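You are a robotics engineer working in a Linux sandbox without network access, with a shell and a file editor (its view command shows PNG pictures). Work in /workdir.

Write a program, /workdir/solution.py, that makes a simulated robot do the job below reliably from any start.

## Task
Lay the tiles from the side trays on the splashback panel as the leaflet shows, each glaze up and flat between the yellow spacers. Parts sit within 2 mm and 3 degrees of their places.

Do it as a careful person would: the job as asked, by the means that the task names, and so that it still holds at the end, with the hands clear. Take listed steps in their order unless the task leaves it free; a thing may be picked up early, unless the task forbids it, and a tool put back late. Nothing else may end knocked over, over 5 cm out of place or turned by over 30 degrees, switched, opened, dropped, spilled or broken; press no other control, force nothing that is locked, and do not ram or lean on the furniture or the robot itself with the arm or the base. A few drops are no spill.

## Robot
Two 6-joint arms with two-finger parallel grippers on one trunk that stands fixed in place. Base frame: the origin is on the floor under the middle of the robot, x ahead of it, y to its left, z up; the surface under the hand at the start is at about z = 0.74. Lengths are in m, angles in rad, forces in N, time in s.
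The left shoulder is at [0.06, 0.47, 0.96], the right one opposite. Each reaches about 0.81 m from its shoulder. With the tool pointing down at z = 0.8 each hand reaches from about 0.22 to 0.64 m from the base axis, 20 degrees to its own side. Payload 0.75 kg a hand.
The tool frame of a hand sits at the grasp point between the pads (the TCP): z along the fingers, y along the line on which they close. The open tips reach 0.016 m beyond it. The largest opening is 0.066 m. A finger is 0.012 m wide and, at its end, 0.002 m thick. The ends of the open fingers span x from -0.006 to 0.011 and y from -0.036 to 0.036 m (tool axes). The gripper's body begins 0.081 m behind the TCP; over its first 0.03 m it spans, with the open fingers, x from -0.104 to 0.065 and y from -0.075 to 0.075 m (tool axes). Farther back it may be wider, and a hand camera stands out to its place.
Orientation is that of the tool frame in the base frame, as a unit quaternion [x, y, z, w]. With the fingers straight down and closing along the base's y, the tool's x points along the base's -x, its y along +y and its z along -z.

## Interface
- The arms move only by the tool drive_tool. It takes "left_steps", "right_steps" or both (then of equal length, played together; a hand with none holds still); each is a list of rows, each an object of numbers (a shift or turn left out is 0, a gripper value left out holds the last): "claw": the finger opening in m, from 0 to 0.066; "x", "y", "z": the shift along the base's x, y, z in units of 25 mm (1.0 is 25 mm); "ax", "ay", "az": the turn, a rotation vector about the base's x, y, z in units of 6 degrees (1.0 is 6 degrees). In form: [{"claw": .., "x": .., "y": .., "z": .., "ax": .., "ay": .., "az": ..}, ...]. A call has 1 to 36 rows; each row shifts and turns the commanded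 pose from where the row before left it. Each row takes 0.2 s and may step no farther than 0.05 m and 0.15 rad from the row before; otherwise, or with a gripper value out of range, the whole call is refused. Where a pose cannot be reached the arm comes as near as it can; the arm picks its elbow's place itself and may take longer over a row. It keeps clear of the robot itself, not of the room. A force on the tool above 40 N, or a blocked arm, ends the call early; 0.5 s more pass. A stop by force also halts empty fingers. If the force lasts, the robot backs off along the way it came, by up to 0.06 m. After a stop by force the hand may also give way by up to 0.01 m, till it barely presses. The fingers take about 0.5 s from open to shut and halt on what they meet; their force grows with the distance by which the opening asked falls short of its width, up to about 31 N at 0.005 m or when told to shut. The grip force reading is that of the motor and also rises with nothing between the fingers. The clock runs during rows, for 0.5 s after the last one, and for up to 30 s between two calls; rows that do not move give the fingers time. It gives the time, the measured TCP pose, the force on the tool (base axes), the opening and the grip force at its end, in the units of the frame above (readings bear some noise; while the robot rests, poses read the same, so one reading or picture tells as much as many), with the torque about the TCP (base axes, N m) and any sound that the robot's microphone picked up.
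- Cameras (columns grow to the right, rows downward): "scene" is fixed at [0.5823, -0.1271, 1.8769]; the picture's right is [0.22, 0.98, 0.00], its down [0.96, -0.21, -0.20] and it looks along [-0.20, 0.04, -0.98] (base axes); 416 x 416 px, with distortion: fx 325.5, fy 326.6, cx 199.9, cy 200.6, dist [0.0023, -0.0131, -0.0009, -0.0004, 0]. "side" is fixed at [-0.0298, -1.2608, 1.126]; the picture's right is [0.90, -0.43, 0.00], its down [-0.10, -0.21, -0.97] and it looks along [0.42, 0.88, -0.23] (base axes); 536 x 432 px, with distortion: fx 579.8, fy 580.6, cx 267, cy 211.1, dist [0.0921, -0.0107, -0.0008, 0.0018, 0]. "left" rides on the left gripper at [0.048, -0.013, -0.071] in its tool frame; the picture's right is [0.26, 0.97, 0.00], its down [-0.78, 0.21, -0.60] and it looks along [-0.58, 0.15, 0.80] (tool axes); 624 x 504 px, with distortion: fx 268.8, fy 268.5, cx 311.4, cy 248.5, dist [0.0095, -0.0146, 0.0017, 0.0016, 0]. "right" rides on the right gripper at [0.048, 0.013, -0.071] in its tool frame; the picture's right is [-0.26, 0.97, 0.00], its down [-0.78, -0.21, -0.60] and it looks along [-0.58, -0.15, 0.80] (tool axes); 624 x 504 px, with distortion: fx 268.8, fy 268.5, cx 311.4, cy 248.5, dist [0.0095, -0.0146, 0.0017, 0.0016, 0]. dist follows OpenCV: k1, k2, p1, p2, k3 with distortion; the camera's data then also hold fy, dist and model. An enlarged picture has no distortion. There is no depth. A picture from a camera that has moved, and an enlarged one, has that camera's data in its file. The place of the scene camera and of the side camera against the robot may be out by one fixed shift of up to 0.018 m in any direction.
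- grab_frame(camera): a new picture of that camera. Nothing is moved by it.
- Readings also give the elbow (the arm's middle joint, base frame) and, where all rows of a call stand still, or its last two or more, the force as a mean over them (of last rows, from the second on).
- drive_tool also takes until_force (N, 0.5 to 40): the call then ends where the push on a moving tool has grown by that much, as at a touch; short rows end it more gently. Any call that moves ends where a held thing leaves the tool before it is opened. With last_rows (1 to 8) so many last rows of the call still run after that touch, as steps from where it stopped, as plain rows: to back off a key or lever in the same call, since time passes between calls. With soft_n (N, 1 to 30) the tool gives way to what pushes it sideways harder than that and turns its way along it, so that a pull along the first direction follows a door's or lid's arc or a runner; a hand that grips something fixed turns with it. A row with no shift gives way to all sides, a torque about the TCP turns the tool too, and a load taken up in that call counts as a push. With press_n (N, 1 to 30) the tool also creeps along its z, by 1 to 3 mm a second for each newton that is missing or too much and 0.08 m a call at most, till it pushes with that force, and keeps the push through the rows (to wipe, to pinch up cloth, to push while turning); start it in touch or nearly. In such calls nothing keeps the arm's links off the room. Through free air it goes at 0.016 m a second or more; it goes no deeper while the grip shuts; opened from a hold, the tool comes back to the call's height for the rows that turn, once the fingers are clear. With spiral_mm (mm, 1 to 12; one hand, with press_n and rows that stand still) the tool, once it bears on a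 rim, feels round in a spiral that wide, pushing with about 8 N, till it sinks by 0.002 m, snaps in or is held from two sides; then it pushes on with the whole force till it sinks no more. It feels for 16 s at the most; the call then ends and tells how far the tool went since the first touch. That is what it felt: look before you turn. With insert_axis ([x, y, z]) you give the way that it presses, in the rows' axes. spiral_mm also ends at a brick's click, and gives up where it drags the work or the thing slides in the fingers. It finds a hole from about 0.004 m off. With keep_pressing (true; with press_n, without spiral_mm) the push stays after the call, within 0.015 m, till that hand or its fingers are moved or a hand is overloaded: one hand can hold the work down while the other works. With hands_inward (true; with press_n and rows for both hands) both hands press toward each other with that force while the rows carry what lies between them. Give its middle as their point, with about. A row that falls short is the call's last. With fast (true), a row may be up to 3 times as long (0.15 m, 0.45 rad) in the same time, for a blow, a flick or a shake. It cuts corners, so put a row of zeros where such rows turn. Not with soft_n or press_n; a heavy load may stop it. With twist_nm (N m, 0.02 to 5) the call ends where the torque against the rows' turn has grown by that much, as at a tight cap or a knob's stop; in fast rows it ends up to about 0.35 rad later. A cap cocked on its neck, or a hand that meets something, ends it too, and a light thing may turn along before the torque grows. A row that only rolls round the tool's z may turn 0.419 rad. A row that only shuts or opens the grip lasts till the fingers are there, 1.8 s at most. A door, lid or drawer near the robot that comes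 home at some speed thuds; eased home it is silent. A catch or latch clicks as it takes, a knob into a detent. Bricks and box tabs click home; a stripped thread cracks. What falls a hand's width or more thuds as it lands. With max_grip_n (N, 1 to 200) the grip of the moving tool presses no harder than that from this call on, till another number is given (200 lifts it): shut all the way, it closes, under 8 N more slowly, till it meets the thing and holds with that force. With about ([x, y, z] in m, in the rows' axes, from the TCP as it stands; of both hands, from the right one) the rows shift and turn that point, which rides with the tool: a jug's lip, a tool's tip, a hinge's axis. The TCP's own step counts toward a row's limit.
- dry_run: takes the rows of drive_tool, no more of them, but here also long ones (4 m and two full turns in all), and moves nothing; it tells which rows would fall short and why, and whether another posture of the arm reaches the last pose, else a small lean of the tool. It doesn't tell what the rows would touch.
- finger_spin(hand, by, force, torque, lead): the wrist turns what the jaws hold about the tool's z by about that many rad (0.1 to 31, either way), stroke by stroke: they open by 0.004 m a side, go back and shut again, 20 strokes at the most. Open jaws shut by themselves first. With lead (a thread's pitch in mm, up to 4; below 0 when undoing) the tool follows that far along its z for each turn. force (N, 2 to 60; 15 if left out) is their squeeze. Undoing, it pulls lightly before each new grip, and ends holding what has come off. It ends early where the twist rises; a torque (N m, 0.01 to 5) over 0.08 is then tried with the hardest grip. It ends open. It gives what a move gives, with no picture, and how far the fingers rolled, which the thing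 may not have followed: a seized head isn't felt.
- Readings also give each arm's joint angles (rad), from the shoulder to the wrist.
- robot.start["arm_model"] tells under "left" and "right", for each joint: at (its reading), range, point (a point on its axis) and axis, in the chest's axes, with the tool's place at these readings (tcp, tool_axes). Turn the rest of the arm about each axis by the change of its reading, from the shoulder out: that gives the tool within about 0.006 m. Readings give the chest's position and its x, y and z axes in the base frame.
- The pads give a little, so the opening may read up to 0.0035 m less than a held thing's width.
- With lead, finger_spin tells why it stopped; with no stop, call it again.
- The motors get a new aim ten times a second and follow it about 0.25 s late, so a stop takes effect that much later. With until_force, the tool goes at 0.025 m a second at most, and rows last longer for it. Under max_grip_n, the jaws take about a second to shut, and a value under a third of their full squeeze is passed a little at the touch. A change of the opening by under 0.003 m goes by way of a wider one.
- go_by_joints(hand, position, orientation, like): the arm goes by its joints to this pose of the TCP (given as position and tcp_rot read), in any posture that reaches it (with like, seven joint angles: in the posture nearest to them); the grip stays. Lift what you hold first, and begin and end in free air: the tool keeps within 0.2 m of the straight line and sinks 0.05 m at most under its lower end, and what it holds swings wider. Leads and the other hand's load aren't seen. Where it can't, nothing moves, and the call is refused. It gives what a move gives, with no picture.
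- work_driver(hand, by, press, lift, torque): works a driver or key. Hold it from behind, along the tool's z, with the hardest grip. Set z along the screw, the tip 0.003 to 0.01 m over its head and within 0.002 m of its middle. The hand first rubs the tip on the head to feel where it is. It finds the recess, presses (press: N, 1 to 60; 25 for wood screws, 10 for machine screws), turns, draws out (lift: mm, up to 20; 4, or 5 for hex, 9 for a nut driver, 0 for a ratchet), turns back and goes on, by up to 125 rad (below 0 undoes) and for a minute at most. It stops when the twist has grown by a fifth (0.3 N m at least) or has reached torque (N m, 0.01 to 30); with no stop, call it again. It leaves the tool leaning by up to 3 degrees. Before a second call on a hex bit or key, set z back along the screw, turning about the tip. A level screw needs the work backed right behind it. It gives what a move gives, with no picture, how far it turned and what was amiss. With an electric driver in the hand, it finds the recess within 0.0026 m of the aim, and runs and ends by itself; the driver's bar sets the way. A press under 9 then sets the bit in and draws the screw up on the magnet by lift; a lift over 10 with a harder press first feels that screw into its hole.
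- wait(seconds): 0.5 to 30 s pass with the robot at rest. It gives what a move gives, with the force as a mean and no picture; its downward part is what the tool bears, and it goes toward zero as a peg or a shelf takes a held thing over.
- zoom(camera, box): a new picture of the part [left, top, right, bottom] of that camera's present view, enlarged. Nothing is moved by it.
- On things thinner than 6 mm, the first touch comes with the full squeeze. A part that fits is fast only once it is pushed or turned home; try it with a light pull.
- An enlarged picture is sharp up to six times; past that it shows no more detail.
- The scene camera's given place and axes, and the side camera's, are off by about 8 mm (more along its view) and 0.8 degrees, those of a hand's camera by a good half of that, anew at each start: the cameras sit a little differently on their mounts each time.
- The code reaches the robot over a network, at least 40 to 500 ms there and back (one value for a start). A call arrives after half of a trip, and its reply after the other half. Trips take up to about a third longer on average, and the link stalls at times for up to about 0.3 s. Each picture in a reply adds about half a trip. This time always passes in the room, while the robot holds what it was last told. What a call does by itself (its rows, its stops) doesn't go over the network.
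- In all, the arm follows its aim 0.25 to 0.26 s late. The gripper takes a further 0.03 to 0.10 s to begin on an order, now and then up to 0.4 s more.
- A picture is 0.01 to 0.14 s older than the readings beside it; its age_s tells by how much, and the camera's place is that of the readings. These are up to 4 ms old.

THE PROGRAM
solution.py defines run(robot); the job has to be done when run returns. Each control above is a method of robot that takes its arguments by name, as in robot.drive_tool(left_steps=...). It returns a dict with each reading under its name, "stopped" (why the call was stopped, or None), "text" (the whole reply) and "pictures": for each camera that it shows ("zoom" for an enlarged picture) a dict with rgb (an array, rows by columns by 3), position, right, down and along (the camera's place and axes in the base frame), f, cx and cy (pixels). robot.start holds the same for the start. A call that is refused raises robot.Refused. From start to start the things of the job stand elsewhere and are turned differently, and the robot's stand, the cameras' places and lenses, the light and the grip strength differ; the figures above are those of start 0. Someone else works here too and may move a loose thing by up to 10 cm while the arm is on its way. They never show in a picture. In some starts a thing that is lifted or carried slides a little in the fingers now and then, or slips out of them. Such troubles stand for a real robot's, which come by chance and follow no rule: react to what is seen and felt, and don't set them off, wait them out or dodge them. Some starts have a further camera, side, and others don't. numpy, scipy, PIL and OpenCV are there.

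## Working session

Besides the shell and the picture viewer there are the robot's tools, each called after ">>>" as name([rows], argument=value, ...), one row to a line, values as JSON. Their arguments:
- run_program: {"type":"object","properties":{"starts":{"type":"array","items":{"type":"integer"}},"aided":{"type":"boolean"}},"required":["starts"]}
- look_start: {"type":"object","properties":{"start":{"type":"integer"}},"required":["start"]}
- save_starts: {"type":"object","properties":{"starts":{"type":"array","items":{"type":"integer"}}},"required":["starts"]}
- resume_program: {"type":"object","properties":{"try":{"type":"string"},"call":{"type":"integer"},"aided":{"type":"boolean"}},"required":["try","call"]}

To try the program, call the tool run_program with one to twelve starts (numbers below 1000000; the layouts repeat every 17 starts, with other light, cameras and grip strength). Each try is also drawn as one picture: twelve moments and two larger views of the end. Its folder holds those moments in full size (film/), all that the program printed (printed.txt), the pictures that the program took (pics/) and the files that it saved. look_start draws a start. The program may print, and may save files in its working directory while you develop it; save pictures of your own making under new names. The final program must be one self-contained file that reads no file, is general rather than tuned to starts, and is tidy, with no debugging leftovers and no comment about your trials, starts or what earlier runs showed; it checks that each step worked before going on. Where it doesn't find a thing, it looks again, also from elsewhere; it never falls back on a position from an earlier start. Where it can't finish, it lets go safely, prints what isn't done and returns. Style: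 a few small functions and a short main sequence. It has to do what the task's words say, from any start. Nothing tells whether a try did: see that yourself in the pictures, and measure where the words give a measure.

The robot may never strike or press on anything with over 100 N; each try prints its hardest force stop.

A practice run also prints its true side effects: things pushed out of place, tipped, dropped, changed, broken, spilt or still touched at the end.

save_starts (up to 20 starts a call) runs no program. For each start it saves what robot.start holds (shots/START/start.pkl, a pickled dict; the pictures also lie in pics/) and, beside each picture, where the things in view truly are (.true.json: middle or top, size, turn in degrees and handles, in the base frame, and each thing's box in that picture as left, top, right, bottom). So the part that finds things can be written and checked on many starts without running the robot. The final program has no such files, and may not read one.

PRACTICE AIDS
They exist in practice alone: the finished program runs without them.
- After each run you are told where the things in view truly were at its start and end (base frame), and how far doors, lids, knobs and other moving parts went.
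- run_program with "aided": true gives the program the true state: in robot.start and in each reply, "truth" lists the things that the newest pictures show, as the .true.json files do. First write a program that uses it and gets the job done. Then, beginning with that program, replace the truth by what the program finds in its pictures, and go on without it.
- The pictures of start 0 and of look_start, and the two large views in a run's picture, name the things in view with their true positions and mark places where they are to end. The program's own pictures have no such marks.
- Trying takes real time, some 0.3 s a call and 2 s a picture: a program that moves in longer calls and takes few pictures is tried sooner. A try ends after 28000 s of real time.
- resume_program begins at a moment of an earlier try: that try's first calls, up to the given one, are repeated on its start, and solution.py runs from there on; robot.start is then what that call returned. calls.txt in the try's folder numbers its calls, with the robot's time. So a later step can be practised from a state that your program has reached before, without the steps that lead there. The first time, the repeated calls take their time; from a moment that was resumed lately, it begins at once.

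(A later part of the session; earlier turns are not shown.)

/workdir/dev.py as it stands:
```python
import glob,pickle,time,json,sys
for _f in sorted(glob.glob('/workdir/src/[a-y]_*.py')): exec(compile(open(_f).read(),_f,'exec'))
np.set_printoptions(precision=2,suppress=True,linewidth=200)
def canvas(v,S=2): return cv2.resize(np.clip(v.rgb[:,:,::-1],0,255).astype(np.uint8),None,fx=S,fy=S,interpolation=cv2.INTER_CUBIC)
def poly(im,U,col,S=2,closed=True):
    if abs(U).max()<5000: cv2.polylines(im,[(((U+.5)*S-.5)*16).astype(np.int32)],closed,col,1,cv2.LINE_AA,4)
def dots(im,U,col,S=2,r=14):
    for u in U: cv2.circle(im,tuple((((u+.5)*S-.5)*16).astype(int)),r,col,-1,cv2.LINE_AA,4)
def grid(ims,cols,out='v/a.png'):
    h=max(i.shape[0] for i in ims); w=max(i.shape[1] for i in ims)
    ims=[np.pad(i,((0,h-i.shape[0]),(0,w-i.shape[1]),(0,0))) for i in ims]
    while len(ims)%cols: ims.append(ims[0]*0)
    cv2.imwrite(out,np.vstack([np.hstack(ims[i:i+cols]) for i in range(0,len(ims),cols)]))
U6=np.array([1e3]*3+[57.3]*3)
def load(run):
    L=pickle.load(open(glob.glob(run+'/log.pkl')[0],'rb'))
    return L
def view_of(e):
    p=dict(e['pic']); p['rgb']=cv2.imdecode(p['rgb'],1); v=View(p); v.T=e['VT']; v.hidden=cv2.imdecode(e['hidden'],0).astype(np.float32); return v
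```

>>> run_program(starts=[34,36,38,42,43,44,45,46,47,48,49,50])

```text
start 34: the program ran to its end; ended at 873 s after 475 calls; force stops 0; side effects: none; picture: runs/022_start34/film.png
truly, at the start (base frame, m): small black tile middle [0.517, 0.326, 0.749], turned -76.0 degrees; small black tile middle [0.446, 0.31, 0.749], turned -77.0 degrees; small black tile middle [0.376, 0.293, 0.749], turned -77.0 degrees; small blue tile middle [0.5, 0.395, 0.749], turned -80.0 degrees; small blue tile middle [0.43, 0.379, 0.749], turned -78.0 degrees; small blue tile middle [0.361, 0.363, 0.749], turned -76.0 degrees; small white tile middle [0.621, -0.478, 0.749], turned -77.0 degrees; small white tile middle [0.55, -0.495, 0.749], turned -77.0 degrees; small white tile middle [0.482, -0.512, 0.749], turned -79.0 degrees; small white tile middle [0.411, -0.528, 0.749], turned -79.0 degrees; small white tile middle [0.603, -0.408, 0.749], turned -74.0 degrees; small white tile middle [0.532, -0.425, 0.749], turned -77.0 degrees; small white tile middle [0.465, -0.442, 0.749], turned -75.0 degrees; small white tile middle [0.395, -0.459, 0.749], turned -78.0 degrees; small white tile middle [0.586, -0.34, 0.749], turned -76.0 degrees; small white tile middle [0.517, -0.357, 0.749], turned -75.0 degrees
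truly, at the end (base frame, m): small black tile middle [0.496, 0.015, 0.766], turned -90.0 degrees; small black tile middle [0.496, -0.087, 0.766], turned -90.0 degrees; small black tile middle [0.496, -0.191, 0.766], turned -90.0 degrees; small blue tile middle [0.496, -0.035, 0.766], turned 180.0 degrees; small blue tile middle [0.495, 0.067, 0.766], turned -90.0 degrees; small blue tile middle [0.496, -0.138, 0.766], turned -90.0 degrees; small white tile middle [0.547, -0.035, 0.766], turned 0.0 degrees; small white tile middle [0.547, 0.068, 0.766], turned -90.0 degrees; small white tile middle [0.444, -0.035, 0.766], turned -90.0 degrees; small white tile middle [0.443, 0.067, 0.766], turned 0.0 degrees; small white tile middle [0.547, 0.015, 0.766], turned -90.0 degrees; small white tile middle [0.547, -0.138, 0.766], turned -90.0 degrees; small white tile middle [0.444, 0.015, 0.766], turned 0.0 degrees; small white tile middle [0.444, -0.138, 0.766], turned 0.0 degrees; small white tile middle [0.547, -0.087, 0.766], turned -90.0 degrees; small white tile middle [0.547, -0.19, 0.766], turned -90.0 degrees
laid 18

start 36: the program ran to its end; ended at 983 s after 563 calls; force stops 0; side effects: none; picture: runs/022_start36/film.png
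truly, at the start (base frame, m): small black tile middle [0.54, 0.361, 0.749], turned -103.0 degrees; small black tile middle [0.469, 0.379, 0.749], turned -104.0 degrees; small black tile middle [0.399, 0.397, 0.749], turned -105.0 degrees; small blue tile middle [0.556, 0.43, 0.749], turned -107.0 degrees; small blue tile middle [0.487, 0.448, 0.749], turned -105.0 degrees; small blue tile middle [0.418, 0.465, 0.749], turned -103.0 degrees; small white tile middle [0.675, -0.423, 0.749], turned -74.0 degrees; small white tile middle [0.605, -0.444, 0.749], turned -74.0 degrees; small white tile middle [0.538, -0.465, 0.749], turned -76.0 degrees; small white tile middle [0.468, -0.485, 0.749], turned -76.0 degrees; small white tile middle [0.653, -0.355, 0.749], turned -71.0 degrees; small white tile middle [0.584, -0.376, 0.749], turned -74.0 degrees; small white tile middle [0.517, -0.396, 0.749], turned -72.0 degrees; small white tile middle [0.448, -0.416, 0.749], turned -75.0 degrees; small white tile middle [0.633, -0.288, 0.749], turned -73.0 degrees; small white tile middle [0.568, -0.294, 0.749], turned 25.0 degrees
truly, at the end (base frame, m): small black tile middle [0.496, -0.037, 0.766], turned 180.0 degrees; small black tile middle [0.495, 0.066, 0.766], turned -90.0 degrees; small black tile middle [0.495, -0.141, 0.766], turned 180.0 degrees; small blue tile middle [0.496, 0.014, 0.766], turned -90.0 degrees; small blue tile middle [0.496, -0.088, 0.766], turned -90.0 degrees; small blue tile middle [0.496, 0.118, 0.766], turned -90.0 degrees; small white tile middle [0.547, 0.014, 0.766], turned -90.0 degrees; small white tile middle [0.547, 0.118, 0.766], turned -90.0 degrees; small white tile middle [0.444, 0.014, 0.766], turned 0.0 degrees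; small white tile middle [0.444, -0.088, 0.766], turned 0.0 degrees; small white tile middle [0.547, 0.065, 0.766], turned -90.0 degrees; small white tile middle [0.547, -0.141, 0.766], turned -90.0 degrees; small white tile middle [0.444, -0.037, 0.766], turned -90.0 degrees; small white tile middle [0.444, 0.117, 0.766], turned 0.0 degrees; small white tile middle [0.547, -0.088, 0.766], turned -90.0 degrees; small white tile middle [0.547, -0.037, 0.766], turned 90.0 degrees
(1, 2) a tile is not where it was
(0, 1) a tile slipped out of the fingers
(0, 5) stopped in row 4 (left hand): the held thing left 
laid 18

start 38: the program ran to its end; ended at 854 s after 495 calls; force stops 1, the hardest at 40 N; side effects: none; picture: runs/022_start38/film.png
truly, at the start (base frame, m): small black tile middle [0.572, 0.373, 0.749], turned -61.0 degrees; small black tile middle [0.508, 0.34, 0.749], turned -62.0 degrees; small black tile middle [0.444, 0.306, 0.749], turned -63.0 degrees; small blue tile middle [0.539, 0.436, 0.749], turned -65.0 degrees; small blue tile middle [0.475, 0.403, 0.749], turned -63.0 degrees; small blue tile middle [0.412, 0.37, 0.749], turned -62.0 degrees; small white tile middle [0.755, -0.467, 0.749], turned -90.0 degrees; small white tile middle [0.683, -0.468, 0.749], turned -90.0 degrees; small white tile middle [0.612, -0.469, 0.749], turned -91.0 degrees; small white tile middle [0.54, -0.469, 0.749], turned -92.0 degrees; small white tile middle [0.753, -0.395, 0.749], turned -86.0 degrees; small white tile middle [0.681, -0.396, 0.749], turned -90.0 degrees; small white tile middle [0.611, -0.397, 0.749], turned -87.0 degrees; small white tile middle [0.539, -0.398, 0.749], turned -91.0 degrees; small white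 tile middle [0.752, -0.325, 0.749], turned -88.0 degrees; small white tile middle [0.681, -0.326, 0.749], turned -88.0 degrees
truly, at the end (base frame, m): small black tile middle [0.496, 0.015, 0.766], turned -90.0 degrees; small black tile middle [0.496, -0.087, 0.766], turned -90.0 degrees; small black tile middle [0.495, -0.191, 0.766], turned -90.0 degrees; small blue tile middle [0.496, -0.035, 0.766], turned -90.0 degrees; small blue tile middle [0.496, 0.067, 0.766], turned -90.0 degrees; small blue tile middle [0.496, -0.138, 0.766], turned -90.0 degrees; small white tile middle [0.444, -0.191, 0.766], turned -90.0 degrees; small white tile middle [0.547, 0.068, 0.766], turned -90.0 degrees; small white tile middle [0.444, 0.067, 0.766], turned -90.0 degrees; small white tile middle [0.444, -0.138, 0.766], turned -90.0 degrees; small white tile middle [0.547, -0.035, 0.766], turned -90.0 degrees; small white tile middle [0.546, -0.191, 0.766], turned -90.0 degrees; small white tile middle [0.444, -0.035, 0.766], turned -90.0 degrees; small white tile middle [0.444, -0.087, 0.766], turned -90.0 degrees; small white tile middle [0.547, 0.015, 0.766], turned -90.0 degrees; small white tile middle [0.547, -0.087, 0.766], turned -90.0 degrees
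laid 18

start 42: the program ran to its end; ended at 879 s after 513 calls; force stops 0; side effects: none; picture: runs/022_start42/film.png
truly, at the start (base frame, m): small black tile middle [0.61, 0.374, 0.749], turned -66.0 degrees; small black tile middle [0.543, 0.346, 0.749], turned -67.0 degrees; small black tile middle [0.466, 0.306, 0.749], turned -97.0 degrees; small blue tile middle [0.582, 0.439, 0.749], turned -70.0 degrees; small blue tile middle [0.515, 0.412, 0.749], turned -68.0 degrees; small blue tile middle [0.45, 0.385, 0.749], turned -67.0 degrees; small white tile middle [0.592, -0.46, 0.749], turned -68.0 degrees; small white tile middle [0.524, -0.488, 0.749], turned -68.0 degrees; small white tile middle [0.46, -0.516, 0.749], turned -70.0 degrees; small white tile middle [0.392, -0.543, 0.749], turned -70.0 degrees; small white tile middle [0.563, -0.394, 0.749], turned -65.0 degrees; small white tile middle [0.496, -0.422, 0.749], turned -69.0 degrees; small white tile middle [0.432, -0.449, 0.749], turned -66.0 degrees; small white tile middle [0.365, -0.477, 0.749], turned -69.0 degrees; small white tile middle [0.536, -0.33, 0.749], turned -67.0 degrees; small white tile middle [0.47, -0.357, 0.749], turned -66.0 degrees
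truly, at the end (base frame, m): small black tile middle [0.496, 0.015, 0.766], turned -90.0 degrees; small black tile middle [0.495, -0.087, 0.766], turned -90.0 degrees; small black tile middle [0.495, -0.191, 0.766], turned -90.0 degrees; small blue tile middle [0.496, -0.035, 0.766], turned -90.0 degrees; small blue tile middle [0.495, 0.067, 0.766], turned -90.0 degrees; small blue tile middle [0.496, -0.138, 0.766], turned -90.0 degrees; small white tile middle [0.547, -0.036, 0.766], turned 0.0 degrees; small white tile middle [0.547, -0.087, 0.766], turned -90.0 degrees; small white tile middle [0.444, -0.035, 0.766], turned -90.0 degrees; small white tile middle [0.444, 0.067, 0.766], turned 0.0 degrees; small white tile middle [0.547, 0.015, 0.766], turned -90.0 degrees; small white tile middle [0.547, -0.138, 0.766], turned -90.0 degrees; small white tile middle [0.444, 0.015, 0.766], turned 0.0 degrees; small white tile middle [0.444, -0.138, 0.766], turned 0.0 degrees; small white tile middle [0.547, 0.068, 0.766], turned -90.0 degrees; small white tile middle [0.547, -0.191, 0.766], turned -90.0 degrees
(1, 0) stopped in row 12 (left hand): the held thing left
laid 18

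start 43: the program ran to its end; ended at 1178 s after 589 calls; force stops 0; side effects: none; picture: runs/022_start43/film.png
truly, at the start (base frame, m): small black tile middle [0.507, 0.331, 0.749], turned 94.0 degrees; small black tile middle [0.431, 0.33, 0.749], turned -80.0 degrees; small black tile middle [0.359, 0.318, 0.749], turned -81.0 degrees; small blue tile middle [0.486, 0.423, 0.749], turned 133.0 degrees; small blue tile middle [0.419, 0.401, 0.749], turned -81.0 degrees; small blue tile middle [0.349, 0.389, 0.749], turned -80.0 degrees; small white tile middle [0.636, -0.53, 0.749], turned -104.0 degrees; small white tile middle [0.565, -0.512, 0.749], turned -105.0 degrees; small white tile middle [0.497, -0.496, 0.749], turned -106.0 degrees; small white tile middle [0.426, -0.477, 0.749], turned -107.0 degrees; small white tile middle [0.652, -0.46, 0.749], turned -101.0 degrees; small white tile middle [0.581, -0.443, 0.749], turned -105.0 degrees; small white tile middle [0.514, -0.426, 0.749], turned -102.0 degrees; small white tile middle [0.444, -0.408, 0.749], turned -106.0 degrees; small white tile middle [0.669, -0.392, 0.749], turned -103.0 degrees; small white tile middle [0.608, -0.364, 0.749], turned 82.0 degrees
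truly, at the end (base frame, m): small black tile middle [0.496, -0.087, 0.766], turned 0.0 degrees; small black tile middle [0.495, 0.015, 0.766], turned -90.0 degrees; small black tile middle [0.495, -0.191, 0.766], turned -90.0 degrees; small blue tile middle [0.495, -0.035, 0.766], turned 90.0 degrees; small blue tile middle [0.496, 0.067, 0.766], turned -90.0 degrees; small blue tile middle [0.495, -0.138, 0.766], turned 0.0 degrees; small white tile middle [0.547, -0.087, 0.766], turned -90.0 degrees; small white tile middle [0.547, -0.191, 0.766], turned -90.0 degrees; small white tile middle [0.444, 0.068, 0.766], turned -90.0 degrees; small white tile middle [0.444, -0.191, 0.766], turned -180.0 degrees; small white tile middle [0.547, 0.067, 0.766], turned -90.0 degrees; small white tile middle [0.547, -0.138, 0.766], turned -90.0 degrees; small white tile middle [0.444, -0.035, 0.766], turned -90.0 degrees; small white tile middle [0.444, -0.138, 0.766], turned -90.0 degrees; small white tile middle [0.547, 0.015, 0.766], turned -90.0 degrees; small white tile middle [0.547, -0.035, 0.766], turned 90.0 degrees
(2, 2) a tile was lost from sight
(2, 2) a tile cannot be laid as it is held
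(1, 2) stopped in row 11 (left hand): the held thing left
(0, 4) stopped in row 10 (right hand): the held thing lef
(0, 0) stopped in row 13 (right hand): the held thing lef
laid 18

start 44: the program ran to its end; ended at 1148 s after 547 calls; force stops 0; side effects: none; picture: runs/022_start44/film.png
truly, at the start (base frame, m): small black tile middle [0.565, 0.294, 0.749], turned -34.0 degrees; small black tile middle [0.492, 0.338, 0.749], turned -108.0 degrees; small black tile middle [0.423, 0.36, 0.749], turned -109.0 degrees; small blue tile middle [0.582, 0.383, 0.749], turned -111.0 degrees; small blue tile middle [0.514, 0.405, 0.749], turned -109.0 degrees; small blue tile middle [0.447, 0.427, 0.749], turned -107.0 degrees; small white tile middle [0.582, -0.479, 0.749], turned -87.0 degrees; small white tile middle [0.509, -0.484, 0.749], turned -87.0 degrees; small white tile middle [0.439, -0.489, 0.749], turned -88.0 degrees; small white tile middle [0.366, -0.493, 0.749], turned -89.0 degrees; small white tile middle [0.576, -0.408, 0.749], turned -83.0 degrees; small white tile middle [0.503, -0.413, 0.749], turned -87.0 degrees; small white tile middle [0.434, -0.417, 0.749], turned -84.0 degrees; small white tile middle [0.362, -0.422, 0.749], turned -88.0 degrees; small white tile middle [0.585, -0.328, 0.749], turned 144.0 degrees; small white tile middle [0.5, -0.342, 0.749], turned -85.0 degrees
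truly, at the end (base frame, m): small black tile middle [0.495, 0.015, 0.766], turned 0.0 degrees; small black tile middle [0.495, -0.191, 0.766], turned -90.0 degrees; small black tile middle [0.496, -0.087, 0.766], turned 180.0 degrees; small blue tile middle [0.496, -0.035, 0.766], turned -90.0 degrees; small blue tile middle [0.495, 0.068, 0.766], turned -90.0 degrees; small blue tile middle [0.495, -0.138, 0.766], turned 180.0 degrees; small white tile middle [0.547, 0.015, 0.766], turned -90.0 degrees; small white tile middle [0.547, -0.138, 0.766], turned -90.0 degrees; small white tile middle [0.444, -0.087, 0.766], turned -180.0 degrees; small white tile middle [0.444, -0.191, 0.766], turned -180.0 degrees; small white tile middle [0.547, -0.087, 0.766], turned -90.0 degrees; small white tile middle [0.547, -0.191, 0.766], turned -90.0 degrees; small white tile middle [0.444, 0.015, 0.766], turned 0.0 degrees; small white tile middle [0.444, -0.138, 0.766], turned -180.0 degrees; small white tile middle [0.547, -0.035, 0.766], turned -180.0 degrees; small white tile middle [0.547, 0.067, 0.766], turned -90.0 degrees
(1, 0) no black tile can be brought to its place
laid 18

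start 45: the program crashed; ended at 16 s after 9 calls; force stops 0; side effects: none; picture: runs/022_start45/film.png
truly, at the start (base frame, m): small black tile middle [0.614, 0.365, 0.749], turned -72.0 degrees; small black tile middle [0.544, 0.344, 0.749], turned -73.0 degrees; small black tile middle [0.455, 0.325, 0.749], turned -71.0 degrees; small blue tile middle [0.593, 0.433, 0.749], turned -76.0 degrees; small blue tile middle [0.524, 0.412, 0.749], turned -74.0 degrees; small blue tile middle [0.456, 0.392, 0.749], turned -73.0 degrees; small white tile middle [0.54, -0.502, 0.749], turned -109.0 degrees; small white tile middle [0.471, -0.479, 0.749], turned -110.0 degrees; small white tile middle [0.404, -0.456, 0.749], turned -111.0 degrees; small white tile middle [0.336, -0.432, 0.749], turned -112.0 degrees; small white tile middle [0.562, -0.434, 0.749], turned -106.0 degrees; small white tile middle [0.493, -0.411, 0.749], turned -110.0 degrees; small white tile middle [0.427, -0.388, 0.749], turned -107.0 degrees; small white tile middle [0.359, -0.364, 0.749], turned -111.0 degrees; small white tile middle [0.585, -0.368, 0.749], turned -108.0 degrees; small white tile middle [0.519, -0.327, 0.749], turned -106.0 degrees
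truly, at the end (base frame, m): small black tile middle [0.614, 0.365, 0.749], turned -72.0 degrees; small black tile middle [0.544, 0.344, 0.749], turned -73.0 degrees; small black tile middle [0.455, 0.325, 0.749], turned -71.0 degrees; small blue tile middle [0.593, 0.433, 0.749], turned -76.0 degrees; small blue tile middle [0.524, 0.412, 0.749], turned -74.0 degrees; small blue tile middle [0.456, 0.392, 0.749], turned -73.0 degrees; small white tile middle [0.54, -0.502, 0.749], turned -109.0 degrees; small white tile middle [0.471, -0.479, 0.749], turned -110.0 degrees; small white tile middle [0.404, -0.456, 0.749], turned -111.0 degrees; small white tile middle [0.336, -0.432, 0.749], turned -112.0 degrees; small white tile middle [0.562, -0.434, 0.749], turned -106.0 degrees; small white tile middle [0.493, -0.411, 0.749], turned -110.0 degrees; small white tile middle [0.427, -0.388, 0.749], turned -107.0 degrees; small white tile middle [0.359, -0.364, 0.749], turned -111.0 degrees; small white tile middle [0.585, -0.368, 0.749], turned -108.0 degrees; small white tile middle [0.519, -0.327, 0.749], turned -106.0 degrees
Not done: 18 tiles are not laid, as the panel was not found.
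laid 0
Traceback (most recent call last):
  File "solution.py", line 1384, in run
    print("laid", len(site.laid) - 22); rec("end", site.overview(apply(site.panel, [.08, .16, 0]), .2)); dump()  #DBG
                                                                 ~~~~~^^^^^^^^^^^^^^^^^^^^^^^^^^^
  File "solution.py", line 45, in apply
    return np.asarray(X) @ T[:3, :3].T + T[:3, 3]
                           ~^^^^^^^^
TypeError: 'NoneType' object is not subscriptable

start 46: the program ran to its end; ended at 921 s after 531 calls; force stops 0; side effects: none; picture: runs/022_start46/film.png
truly, at the start (base frame, m): small black tile middle [0.57, 0.319, 0.749], turned -80.0 degrees; small black tile middle [0.498, 0.308, 0.749], turned -81.0 degrees; small black tile middle [0.427, 0.297, 0.749], turned -82.0 degrees; small blue tile middle [0.558, 0.389, 0.749], turned -84.0 degrees; small blue tile middle [0.487, 0.379, 0.749], turned -82.0 degrees; small blue tile middle [0.418, 0.368, 0.749], turned -80.0 degrees; small white tile middle [0.593, -0.48, 0.749], turned 176.0 degrees; small white tile middle [0.504, -0.477, 0.749], turned -81.0 degrees; small white tile middle [0.435, -0.489, 0.749], turned -83.0 degrees; small white tile middle [0.363, -0.5, 0.749], turned -83.0 degrees; small white tile middle [0.563, -0.394, 0.749], turned -78.0 degrees; small white tile middle [0.491, -0.406, 0.749], turned -82.0 degrees; small white tile middle [0.422, -0.418, 0.749], turned -79.0 degrees; small white tile middle [0.351, -0.429, 0.749], turned -83.0 degrees; small white tile middle [0.551, -0.325, 0.749], turned -80.0 degrees; small white tile middle [0.481, -0.336, 0.749], turned -80.0 degrees
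truly, at the end (base frame, m): small black tile middle [0.495, 0.015, 0.766], turned -90.0 degrees; small black tile middle [0.496, -0.087, 0.766], turned -90.0 degrees; small black tile middle [0.496, -0.191, 0.766], turned -90.0 degrees; small blue tile middle [0.496, -0.035, 0.766], turned -180.0 degrees; small blue tile middle [0.496, 0.067, 0.766], turned -90.0 degrees; small blue tile middle [0.496, -0.138, 0.766], turned -90.0 degrees; small white tile middle [0.547, 0.015, 0.766], turned -180.0 degrees; small white tile middle [0.547, -0.138, 0.766], turned -90.0 degrees; small white tile middle [0.444, 0.015, 0.766], turned 0.0 degrees; small white tile middle [0.444, -0.138, 0.766], turned 0.0 degrees; small white tile middle [0.547, -0.035, 0.766], turned 0.0 degrees; small white tile middle [0.547, -0.19, 0.766], turned -90.0 degrees; small white tile middle [0.444, -0.087, 0.766], turned 0.0 degrees; small white tile middle [0.444, 0.068, 0.766], turned 0.0 degrees; small white tile middle [0.547, -0.086, 0.766], turned -90.0 degrees; small white tile middle [0.547, 0.068, 0.766], turned -90.0 degrees
(2, 3) a tile cannot be laid as it is held
(0, 5) stopped in row 4 (right hand): the held thing left
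laid 18

start 47: the program ran to its end; ended at 1726 s after 935 calls; force stops 10, the hardest at 44 N; side effects: none; picture: runs/022_start47/film.png
truly, at the start (base frame, m): small black tile middle [0.577, 0.309, 0.749], turned -95.0 degrees; small black tile middle [0.505, 0.317, 0.749], turned -96.0 degrees; small black tile middle [0.433, 0.324, 0.749], turned -96.0 degrees; small blue tile middle [0.584, 0.38, 0.749], turned -99.0 degrees; small blue tile middle [0.512, 0.388, 0.749], turned -97.0 degrees; small blue tile middle [0.442, 0.395, 0.749], turned -95.0 degrees; small white tile middle [0.598, -0.468, 0.749], turned 149.0 degrees; small white tile middle [0.519, -0.476, 0.749], turned -76.0 degrees; small white tile middle [0.451, -0.495, 0.749], turned -77.0 degrees; small white tile middle [0.381, -0.513, 0.749], turned -78.0 degrees; small white tile middle [0.57, -0.388, 0.749], turned -72.0 degrees; small white tile middle [0.5, -0.407, 0.749], turned -76.0 degrees; small white tile middle [0.432, -0.425, 0.749], turned -73.0 degrees; small white tile middle [0.363, -0.444, 0.749], turned -77.0 degrees; small white tile middle [0.552, -0.321, 0.749], turned -74.0 degrees; small white tile middle [0.482, -0.339, 0.749], turned -74.0 degrees
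truly, at the end (base frame, m): small black tile middle [0.496, 0.015, 0.766], turned -90.0 degrees; small black tile middle [0.476, 0.249, 0.753], turned -99.0 degrees; small black tile middle [0.496, -0.087, 0.766], turned -90.0 degrees; small blue tile middle [0.496, -0.035, 0.766], turned -90.0 degrees; small blue tile middle [0.496, 0.068, 0.766], turned -90.0 degrees; small blue tile middle [0.495, -0.139, 0.766], turned -90.0 degrees; small white tile middle [0.547, 0.015, 0.766], turned -180.0 degrees; small white tile middle [0.547, -0.087, 0.766], turned -90.0 degrees; small white tile middle [0.444, 0.015, 0.766], turned -90.0 degrees; small white tile middle [0.444, 0.067, 0.766], turned 0.0 degrees; small white tile middle [0.547, -0.036, 0.766], turned 0.0 degrees; small white tile middle [0.547, -0.138, 0.766], turned -90.0 degrees; small white tile middle [0.444, -0.035, 0.766], turned -90.0 degrees; small white tile middle [0.444, -0.087, 0.766], turned 0.0 degrees; small white tile middle [0.547, 0.067, 0.766], turned -90.0 degrees; small white tile middle [0.547, -0.191, 0.766], turned -90.0 degrees
(2, 3) stopped in row 13 (right hand): the held thing lef
(1, 5) the spacers were not seen
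(1, 2) stopped in row 8 (left hand): the held thing left 
(1, 2) a tile is not where it was
(1, 2) the fingers did not get down beside a tile
(1, 2) a stray tile was not made out
(1, 2) the fingers did not get down beside a tile
(1, 0) a stray tile was not made out
(1, 0) the fingers did not get down beside a tile
(1, 0) a stray tile was not made out
(1, 0) the fingers did not get down beside a tile
(1, 0) a stray tile was not made out
(1, 0) the fingers did not get down beside a tile
(1, 0) a stray tile was not made out
(0, 4) stopped in row 8 (right hand): the held thing left
(0, 3) stopped in row 8 (right hand): the held thing left
(0, 0) no white tile can be brought to its place
(1, 0) the fingers did not get down beside a tile
(1, 0) a stray tile was not made out
(1, 0) the fingers did not get down beside a tile
(1, 0) a stray tile was not made out
(1, 0) the fingers did not get down beside a tile
(1, 0) a stray tile was not made out
(1, 0) the fingers did not get down beside a tile
(1, 0) a stray tile was not made out
(1, 0) the fingers did not get down beside a tile
(1, 0) a stray tile was not made out
(1, 0) the fingers did not get down beside a tile
(1, 0) a tile is not where it was
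(1, 0) the fingers did not get down beside a tile
(1, 0) a stray tile was not made out
Not done: 1 tiles are not laid, as a stray tile was not made out.
Not done: the black tile of row 1, column 0.
laid 17

start 48: the program ran to its end; ended at 918 s after 459 calls; force stops 0; side effects: none; picture: runs/022_start48/film.png
truly, at the start (base frame, m): small black tile middle [0.532, 0.296, 0.749], turned -80.0 degrees; small black tile middle [0.464, 0.273, 0.749], turned -11.0 degrees; small black tile middle [0.389, 0.274, 0.749], turned -81.0 degrees; small blue tile middle [0.52, 0.367, 0.749], turned -84.0 degrees; small blue tile middle [0.449, 0.356, 0.749], turned -82.0 degrees; small blue tile middle [0.38, 0.345, 0.749], turned -80.0 degrees; small white tile middle [0.581, -0.523, 0.749], turned -99.0 degrees; small white tile middle [0.509, -0.512, 0.749], turned -99.0 degrees; small white tile middle [0.439, -0.503, 0.749], turned -100.0 degrees; small white tile middle [0.368, -0.492, 0.749], turned -101.0 degrees; small white tile middle [0.59, -0.451, 0.749], turned -95.0 degrees; small white tile middle [0.518, -0.441, 0.749], turned -99.0 degrees; small white tile middle [0.449, -0.431, 0.749], turned -96.0 degrees; small white tile middle [0.378, -0.421, 0.749], turned -100.0 degrees; small white tile middle [0.6, -0.382, 0.749], turned -97.0 degrees; small white tile middle [0.529, -0.372, 0.749], turned -97.0 degrees
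truly, at the end (base frame, m): small black tile middle [0.496, -0.034, 0.766], turned -90.0 degrees; small black tile middle [0.496, -0.137, 0.766], turned 0.0 degrees; small black tile middle [0.496, -0.241, 0.766], turned -90.0 degrees; small blue tile middle [0.495, 0.018, 0.766], turned -90.0 degrees; small blue tile middle [0.495, -0.085, 0.766], turned -90.0 degrees; small blue tile middle [0.495, -0.188, 0.766], turned 0.0 degrees; small white tile middle [0.547, -0.085, 0.766], turned -90.0 degrees; small white tile middle [0.547, -0.241, 0.766], turned -90.0 degrees; small white tile middle [0.444, -0.085, 0.766], turned 180.0 degrees; small white tile middle [0.444, -0.241, 0.766], turned 180.0 degrees; small white tile middle [0.547, 0.017, 0.766], turned -90.0 degrees; small white tile middle [0.547, -0.188, 0.766], turned -90.0 degrees; small white tile middle [0.444, 0.017, 0.766], turned 0.0 degrees; small white tile middle [0.444, -0.188, 0.766], turned 180.0 degrees; small white tile middle [0.547, -0.034, 0.766], turned -180.0 degrees; small white tile middle [0.547, -0.137, 0.766], turned -90.0 degrees
laid 18

start 49: the program ran to its end; ended at 902 s after 513 calls; force stops 0; side effects: none; picture: runs/022_start49/film.png
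truly, at the start (base frame, m): small black tile middle [0.535, 0.385, 0.749], turned -65.0 degrees; small black tile middle [0.468, 0.356, 0.749], turned -66.0 degrees; small black tile middle [0.402, 0.326, 0.749], turned -67.0 degrees; small blue tile middle [0.505, 0.45, 0.749], turned -69.0 degrees; small blue tile middle [0.439, 0.421, 0.749], turned -67.0 degrees; small blue tile middle [0.375, 0.392, 0.749], turned -65.0 degrees; small white tile middle [0.721, -0.439, 0.749], turned -95.0 degrees; small white tile middle [0.648, -0.433, 0.749], turned -95.0 degrees; small white tile middle [0.578, -0.428, 0.749], turned -97.0 degrees; small white tile middle [0.506, -0.421, 0.749], turned -98.0 degrees; small white tile middle [0.725, -0.367, 0.749], turned -92.0 degrees; small white tile middle [0.653, -0.362, 0.749], turned -96.0 degrees; small white tile middle [0.583, -0.356, 0.749], turned -93.0 degrees; small white tile middle [0.512, -0.35, 0.749], turned -97.0 degrees; small white tile middle [0.731, -0.298, 0.749], turned -94.0 degrees; small white tile middle [0.659, -0.291, 0.749], turned -94.0 degrees
truly, at the end (base frame, m): small black tile middle [0.495, 0.066, 0.766], turned -90.0 degrees; small black tile middle [0.496, -0.037, 0.766], turned -90.0 degrees; small black tile middle [0.496, -0.141, 0.766], turned -90.0 degrees; small blue tile middle [0.495, 0.117, 0.766], turned -90.0 degrees; small blue tile middle [0.496, 0.015, 0.766], turned -90.0 degrees; small blue tile middle [0.496, -0.088, 0.766], turned 180.0 degrees; small white tile middle [0.547, -0.037, 0.766], turned -90.0 degrees; small white tile middle [0.548, -0.088, 0.766], turned -90.0 degrees; small white tile middle [0.444, 0.065, 0.766], turned -90.0 degrees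; small white tile middle [0.445, -0.088, 0.766], turned -90.0 degrees; small white tile middle [0.547, 0.015, 0.766], turned -90.0 degrees; small white tile middle [0.547, 0.065, 0.766], turned -90.0 degrees; small white tile middle [0.444, 0.015, 0.766], turned -90.0 degrees; small white tile middle [0.444, 0.118, 0.766], turned -90.0 degrees; small white tile middle [0.443, -0.141, 0.766], turned -90.0 degrees; small white tile middle [0.547, 0.117, 0.766], turned -90.0 degrees
(2, 5) a tile is not where it was
laid 18

start 50: the program ran to its end; ended at 935 s after 506 calls; force stops 0; side effects: none; picture: runs/022_start50/film.png
truly, at the start (base frame, m): small black tile middle [0.623, 0.389, 0.749], turned -73.0 degrees; small black tile middle [0.553, 0.37, 0.749], turned -74.0 degrees; small black tile middle [0.483, 0.35, 0.749], turned -75.0 degrees; small blue tile middle [0.603, 0.458, 0.749], turned -77.0 degrees; small blue tile middle [0.533, 0.439, 0.749], turned -75.0 degrees; small blue tile middle [0.466, 0.419, 0.749], turned -74.0 degrees; small white tile middle [0.644, -0.508, 0.749], turned -125.0 degrees; small white tile middle [0.582, -0.473, 0.749], turned -111.0 degrees; small white tile middle [0.516, -0.448, 0.749], turned -113.0 degrees; small white tile middle [0.449, -0.421, 0.749], turned -114.0 degrees; small white tile middle [0.675, -0.431, 0.749], turned -108.0 degrees; small white tile middle [0.607, -0.405, 0.749], turned -112.0 degrees; small white tile middle [0.542, -0.38, 0.749], turned -109.0 degrees; small white tile middle [0.474, -0.355, 0.749], turned -113.0 degrees; small white tile middle [0.699, -0.366, 0.749], turned -110.0 degrees; small white tile middle [0.633, -0.34, 0.749], turned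 -110.0 degrees
truly, at the end (base frame, m): small black tile middle [0.495, -0.037, 0.766], turned -90.0 degrees; small black tile middle [0.495, 0.065, 0.766], turned -90.0 degrees; small black tile middle [0.495, -0.141, 0.766], turned -90.0 degrees; small blue tile middle [0.496, 0.014, 0.766], turned -90.0 degrees; small blue tile middle [0.496, -0.088, 0.766], turned -90.0 degrees; small blue tile middle [0.495, 0.117, 0.766], turned -90.0 degrees; small white tile middle [0.547, -0.088, 0.766], turned -90.0 degrees; small white tile middle [0.444, 0.014, 0.766], turned -90.0 degrees; small white tile middle [0.444, -0.088, 0.766], turned -90.0 degrees; small white tile middle [0.444, -0.141, 0.766], turned -90.0 degrees; small white tile middle [0.548, -0.037, 0.766], turned -90.0 degrees; small white tile middle [0.547, 0.117, 0.766], turned -90.0 degrees; small white tile middle [0.444, 0.065, 0.766], turned -90.0 degrees; small white tile middle [0.444, 0.117, 0.766], turned -90.0 degrees; small white tile middle [0.547, 0.014, 0.766], turned -90.0 degrees; small white tile middle [0.547, 0.065, 0.766], turned -90.0 degrees
(2, 1) a tile is not where it was
laid 18
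```

```bash
cd /workdir; ls runs/022_start45/pics; python3 - <<'E'
import cv2,glob,numpy as np
f=sorted(glob.glob('/workdir/runs/022_start45/pics/*zoom*.png'))
ims=[cv2.imread(x) for x in f[:2]]
cv2.imwrite('/workdir/v/a.png',np.hstack([cv2.resize(i,None,fx=1.6,fy=1.6,interpolation=cv2.INTER_CUBIC) for i in ims]))
E
```

```text
000_left.json
000_left.png
000_right.json
000_right.png
000_scene.json
000_scene.png
000_side.json
000_side.png
007_zoom.json
007_zoom.png
008_zoom.json
008_zoom.png
009_zoom.json
009_zoom.png
010_zoom.json
010_zoom.png
011_zoom.json
011_zoom.png
```

View /workdir/v/a.png

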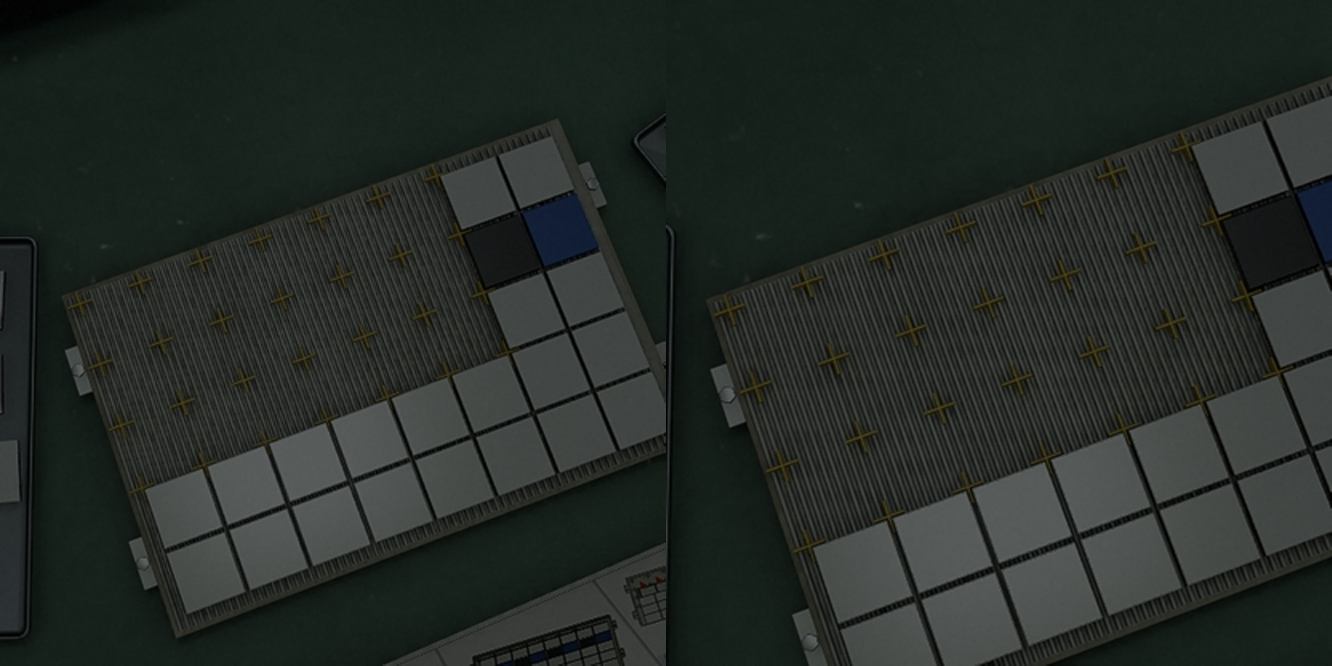

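>>> save_starts(starts=[45,1001,1002,1003,1004,1005,1006,1007,1008,1009,1010,1011,1012,1013,1014,1015,1016,1017,1018,1019])

```text
shots/45: start.pkl, pics/000_scene.true.json, pics/000_right.true.json, pics/000_left.true.json, pics/000_side.true.json
shots/1001: start.pkl, pics/000_scene.true.json, pics/000_right.true.json, pics/000_left.true.json, pics/000_side.true.json
shots/1002: start.pkl, pics/000_scene.true.json, pics/000_right.true.json, pics/000_left.true.json, pics/000_side.true.json
shots/1003: start.pkl, pics/000_scene.true.json, pics/000_right.true.json, pics/000_left.true.json, pics/000_side.true.json
shots/1004: start.pkl, pics/000_scene.true.json, pics/000_right.true.json, pics/000_left.true.json, pics/000_side.true.json
shots/1005: start.pkl, pics/000_scene.true.json, pics/000_right.true.json, pics/000_left.true.json, pics/000_side.true.json
shots/1006: start.pkl, pics/000_scene.true.json, pics/000_right.true.json, pics/000_left.true.json, pics/000_side.true.json
shots/1007: start.pkl, pics/000_scene.true.json, pics/000_right.true.json, pics/000_left.true.json, pics/000_side.true.json
shots/1008: start.pkl, pics/000_scene.true.json, pics/000_right.true.json, pics/000_left.true.json, pics/000_side.true.json
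shots/1009: start.pkl, pics/000_scene.true.json, pics/000_right.true.json, pics/000_left.true.json, pics/000_side.true.json
shots/1010: start.pkl, pics/000_scene.true.json, pics/000_right.true.json, pics/000_left.true.json, pics/000_side.true.json
shots/1011: start.pkl, pics/000_scene.true.json, pics/000_right.true.json, pics/000_left.true.json, pics/000_side.true.json
shots/1012: start.pkl, pics/000_scene.true.json, pics/000_right.true.json, pics/000_left.true.json, pics/000_side.true.json
shots/1013: start.pkl, pics/000_scene.true.json, pics/000_right.true.json, pics/000_left.true.json, pics/000_side.true.json
shots/1014: start.pkl, pics/000_scene.true.json, pics/000_right.true.json, pics/000_left.true.json, pics/000_side.true.json
shots/1015: start.pkl, pics/000_scene.true.json, pics/000_right.true.json, pics/000_left.true.json, pics/000_side.true.json
shots/1016: start.pkl, pics/000_scene.true.json, pics/000_right.true.json, pics/000_left.true.json, pics/000_side.true.json
shots/1017: start.pkl, pics/000_scene.true.json, pics/000_right.true.json, pics/000_left.true.json, pics/000_side.true.json
shots/1018: start.pkl, pics/000_scene.true.json, pics/000_right.true.json, pics/000_left.true.json, pics/000_side.true.json
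shots/1019: start.pkl, pics/000_scene.true.json, pics/000_right.true.json, pics/000_left.true.json, pics/000_side.true.json
```

>>> save_starts(starts=[1020,1021,1022,1023,1024,1025,1026,1027,1028,1029,1030,1031,1032,1033,1034,1035,1036,1037,1038,1039])

```text
shots/1020: start.pkl, pics/000_scene.true.json, pics/000_right.true.json, pics/000_left.true.json, pics/000_side.true.json
shots/1021: start.pkl, pics/000_scene.true.json, pics/000_right.true.json, pics/000_left.true.json, pics/000_side.true.json
shots/1022: start.pkl, pics/000_scene.true.json, pics/000_right.true.json, pics/000_left.true.json, pics/000_side.true.json
shots/1023: start.pkl, pics/000_scene.true.json, pics/000_right.true.json, pics/000_left.true.json, pics/000_side.true.json
shots/1024: start.pkl, pics/000_scene.true.json, pics/000_right.true.json, pics/000_left.true.json, pics/000_side.true.json
shots/1025: start.pkl, pics/000_scene.true.json, pics/000_right.true.json, pics/000_left.true.json, pics/000_side.true.json
shots/1026: start.pkl, pics/000_scene.true.json, pics/000_right.true.json, pics/000_left.true.json, pics/000_side.true.json
shots/1027: start.pkl, pics/000_scene.true.json, pics/000_right.true.json, pics/000_left.true.json, pics/000_side.true.json
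shots/1028: start.pkl, pics/000_scene.true.json, pics/000_right.true.json, pics/000_left.true.json, pics/000_side.true.json
shots/1029: start.pkl, pics/000_scene.true.json, pics/000_right.true.json, pics/000_left.true.json, pics/000_side.true.json
shots/1030: start.pkl, pics/000_scene.true.json, pics/000_right.true.json, pics/000_left.true.json, pics/000_side.true.json
shots/1031: start.pkl, pics/000_scene.true.json, pics/000_right.true.json, pics/000_left.true.json, pics/000_side.true.json
shots/1032: start.pkl, pics/000_scene.true.json, pics/000_right.true.json, pics/000_left.true.json, pics/000_side.true.json
shots/1033: start.pkl, pics/000_scene.true.json, pics/000_right.true.json, pics/000_left.true.json, pics/000_side.true.json
shots/1034: start.pkl, pics/000_scene.true.json, pics/000_right.true.json, pics/000_left.true.json, pics/000_side.true.json
shots/1035: start.pkl, pics/000_scene.true.json, pics/000_right.true.json, pics/000_left.true.json, pics/000_side.true.json
shots/1036: start.pkl, pics/000_scene.true.json, pics/000_right.true.json, pics/000_left.true.json, pics/000_side.true.json
shots/1037: start.pkl, pics/000_scene.true.json, pics/000_right.true.json, pics/000_left.true.json, pics/000_side.true.json
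shots/1038: start.pkl, pics/000_scene.true.json, pics/000_right.true.json, pics/000_left.true.json, pics/000_side.true.json
shots/1039: start.pkl, pics/000_scene.true.json, pics/000_right.true.json, pics/000_left.true.json, pics/000_side.true.json
```

>>> save_starts(starts=[1040,1041,1042,1043,1044,1045,1046,1047,1048,1049,1050,1051,1052,1053,1054,1055,1056,1057,1058,1059])

```text
shots/1040: start.pkl, pics/000_scene.true.json, pics/000_right.true.json, pics/000_left.true.json, pics/000_side.true.json
shots/1041: start.pkl, pics/000_scene.true.json, pics/000_right.true.json, pics/000_left.true.json, pics/000_side.true.json
shots/1042: start.pkl, pics/000_scene.true.json, pics/000_right.true.json, pics/000_left.true.json, pics/000_side.true.json
shots/1043: start.pkl, pics/000_scene.true.json, pics/000_right.true.json, pics/000_left.true.json, pics/000_side.true.json
shots/1044: start.pkl, pics/000_scene.true.json, pics/000_right.true.json, pics/000_left.true.json, pics/000_side.true.json
shots/1045: start.pkl, pics/000_scene.true.json, pics/000_right.true.json, pics/000_left.true.json, pics/000_side.true.json
shots/1046: start.pkl, pics/000_scene.true.json, pics/000_right.true.json, pics/000_left.true.json, pics/000_side.true.json
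shots/1047: start.pkl, pics/000_scene.true.json, pics/000_right.true.json, pics/000_left.true.json, pics/000_side.true.json
shots/1048: start.pkl, pics/000_scene.true.json, pics/000_right.true.json, pics/000_left.true.json, pics/000_side.true.json
shots/1049: start.pkl, pics/000_scene.true.json, pics/000_right.true.json, pics/000_left.true.json, pics/000_side.true.json
shots/1050: start.pkl, pics/000_scene.true.json, pics/000_right.true.json, pics/000_left.true.json, pics/000_side.true.json
shots/1051: start.pkl, pics/000_scene.true.json, pics/000_right.true.json, pics/000_left.true.json, pics/000_side.true.json
shots/1052: start.pkl, pics/000_scene.true.json, pics/000_right.true.json, pics/000_left.true.json, pics/000_side.true.json
shots/1053: start.pkl, pics/000_scene.true.json, pics/000_right.true.json, pics/000_left.true.json, pics/000_side.true.json
shots/1054: start.pkl, pics/000_scene.true.json, pics/000_right.true.json, pics/000_left.true.json, pics/000_side.true.json
shots/1055: start.pkl, pics/000_scene.true.json, pics/000_right.true.json, pics/000_left.true.json, pics/000_side.true.json
shots/1056: start.pkl, pics/000_scene.true.json, pics/000_right.true.json, pics/000_left.true.json, pics/000_side.true.json
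shots/1057: start.pkl, pics/000_scene.true.json, pics/000_right.true.json, pics/000_left.true.json, pics/000_side.true.json
shots/1058: start.pkl, pics/000_scene.true.json, pics/000_right.true.json, pics/000_left.true.json, pics/000_side.true.json
shots/1059: start.pkl, pics/000_scene.true.json, pics/000_right.true.json, pics/000_left.true.json, pics/000_side.true.json
```

```bash
cd /workdir; cat > t26.py <<'E'
from dev import *
import os
R={}
for d in glob.glob('shots/*/pics')+glob.glob('runs/02*/pics'):
    s=int(d.split('/')[1].split('start')[-1])
    if s in R: continue
    row=[]
    for c in('scene','right','left'):
        im=cv2.imread(d+'/000_%s.png'%c)[...,::-1].astype(float)
        g=im.mean(2); row+=[np.percentile(g,50),np.percentile(g,90),np.percentile(g,99)]
    R[s]=(d,row)
S=sorted(R,key=lambda s:R[s][1][0])
print(len(S))
for s in S[:8]+S[len(S)//2:len(S)//2+2]+S[-5:]: print(s,np.array(R[s][1]).round())
for k in (3,6):
    print('cam',k,[(s,int(R[s][1][k]),int(R[s][1][k+1])) for s in sorted(R,key=lambda s:R[s][1][k])[:7]],[(s,int(R[s][1][k]),int(R[s][1][k+1])) for s in sorted(R,key=lambda s:R[s][1][k])[-4:]])
ims=[]
for s in S[:4]+S[-2:]:
    im=np.hstack([cv2.resize(cv2.imread(R[s][0]+'/000_%s.png'%c),(260,220),interpolation=cv2.INTER_AREA) for c in('scene','right','left')]); cv2.putText(im,str(s),(5,20),0,.7,(0,0,255),2); ims.append(im)
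grid(ims,2)
E
python3 t26.py
```

```text
108
45 [ 28.  56.  84. 101. 178. 233.  98. 183. 232.]
34 [ 82. 151. 203. 117. 194. 246. 113. 190. 244.]
1003 [ 83. 139. 201. 108. 169. 232. 113. 210. 244.]
14 [ 83. 149. 206. 129. 204. 255. 123. 196. 253.]
1028 [ 83. 138. 207.  96. 175. 221. 121. 196. 251.]
1032 [ 84. 166. 216. 112. 196. 249. 110. 170. 237.]
25 [ 84. 141. 207.  94. 188. 227. 102. 163. 219.]
1037 [ 86. 152. 210. 101. 166. 229. 105. 180. 231.]
42 [ 98. 162. 228. 103. 200. 239. 106. 166. 225.]
49 [ 98. 180. 237. 110. 172. 240. 116. 225. 255.]
1 [116. 225. 255. 111. 185. 247. 112. 205. 240.]
1054 [117. 196. 255. 104. 173. 222. 136. 222. 255.]
1045 [120. 191. 255. 109. 202. 232. 137. 207. 255.]
1029 [122. 184. 254. 118. 178. 241. 104. 190. 228.]
48 [128. 224. 255. 131. 196. 254. 122. 194. 254.]
cam 3 [(27, 84, 153), (1027, 88, 167), (1018, 88, 169), (1058, 94, 145), (25, 94, 188), (1002, 94, 148), (31, 95, 165)] [(1006, 139, 210), (41, 139, 203), (1016, 143, 247), (1012, 146, 216)]
cam 6 [(22, 69, 125), (47, 88, 186), (36, 96, 174), (45, 97, 183), (25, 101, 163), (1023, 102, 194), (1040, 103, 186)] [(5, 145, 234), (1010, 147, 214), (1014, 150, 251), (1025, 162, 247)]
```

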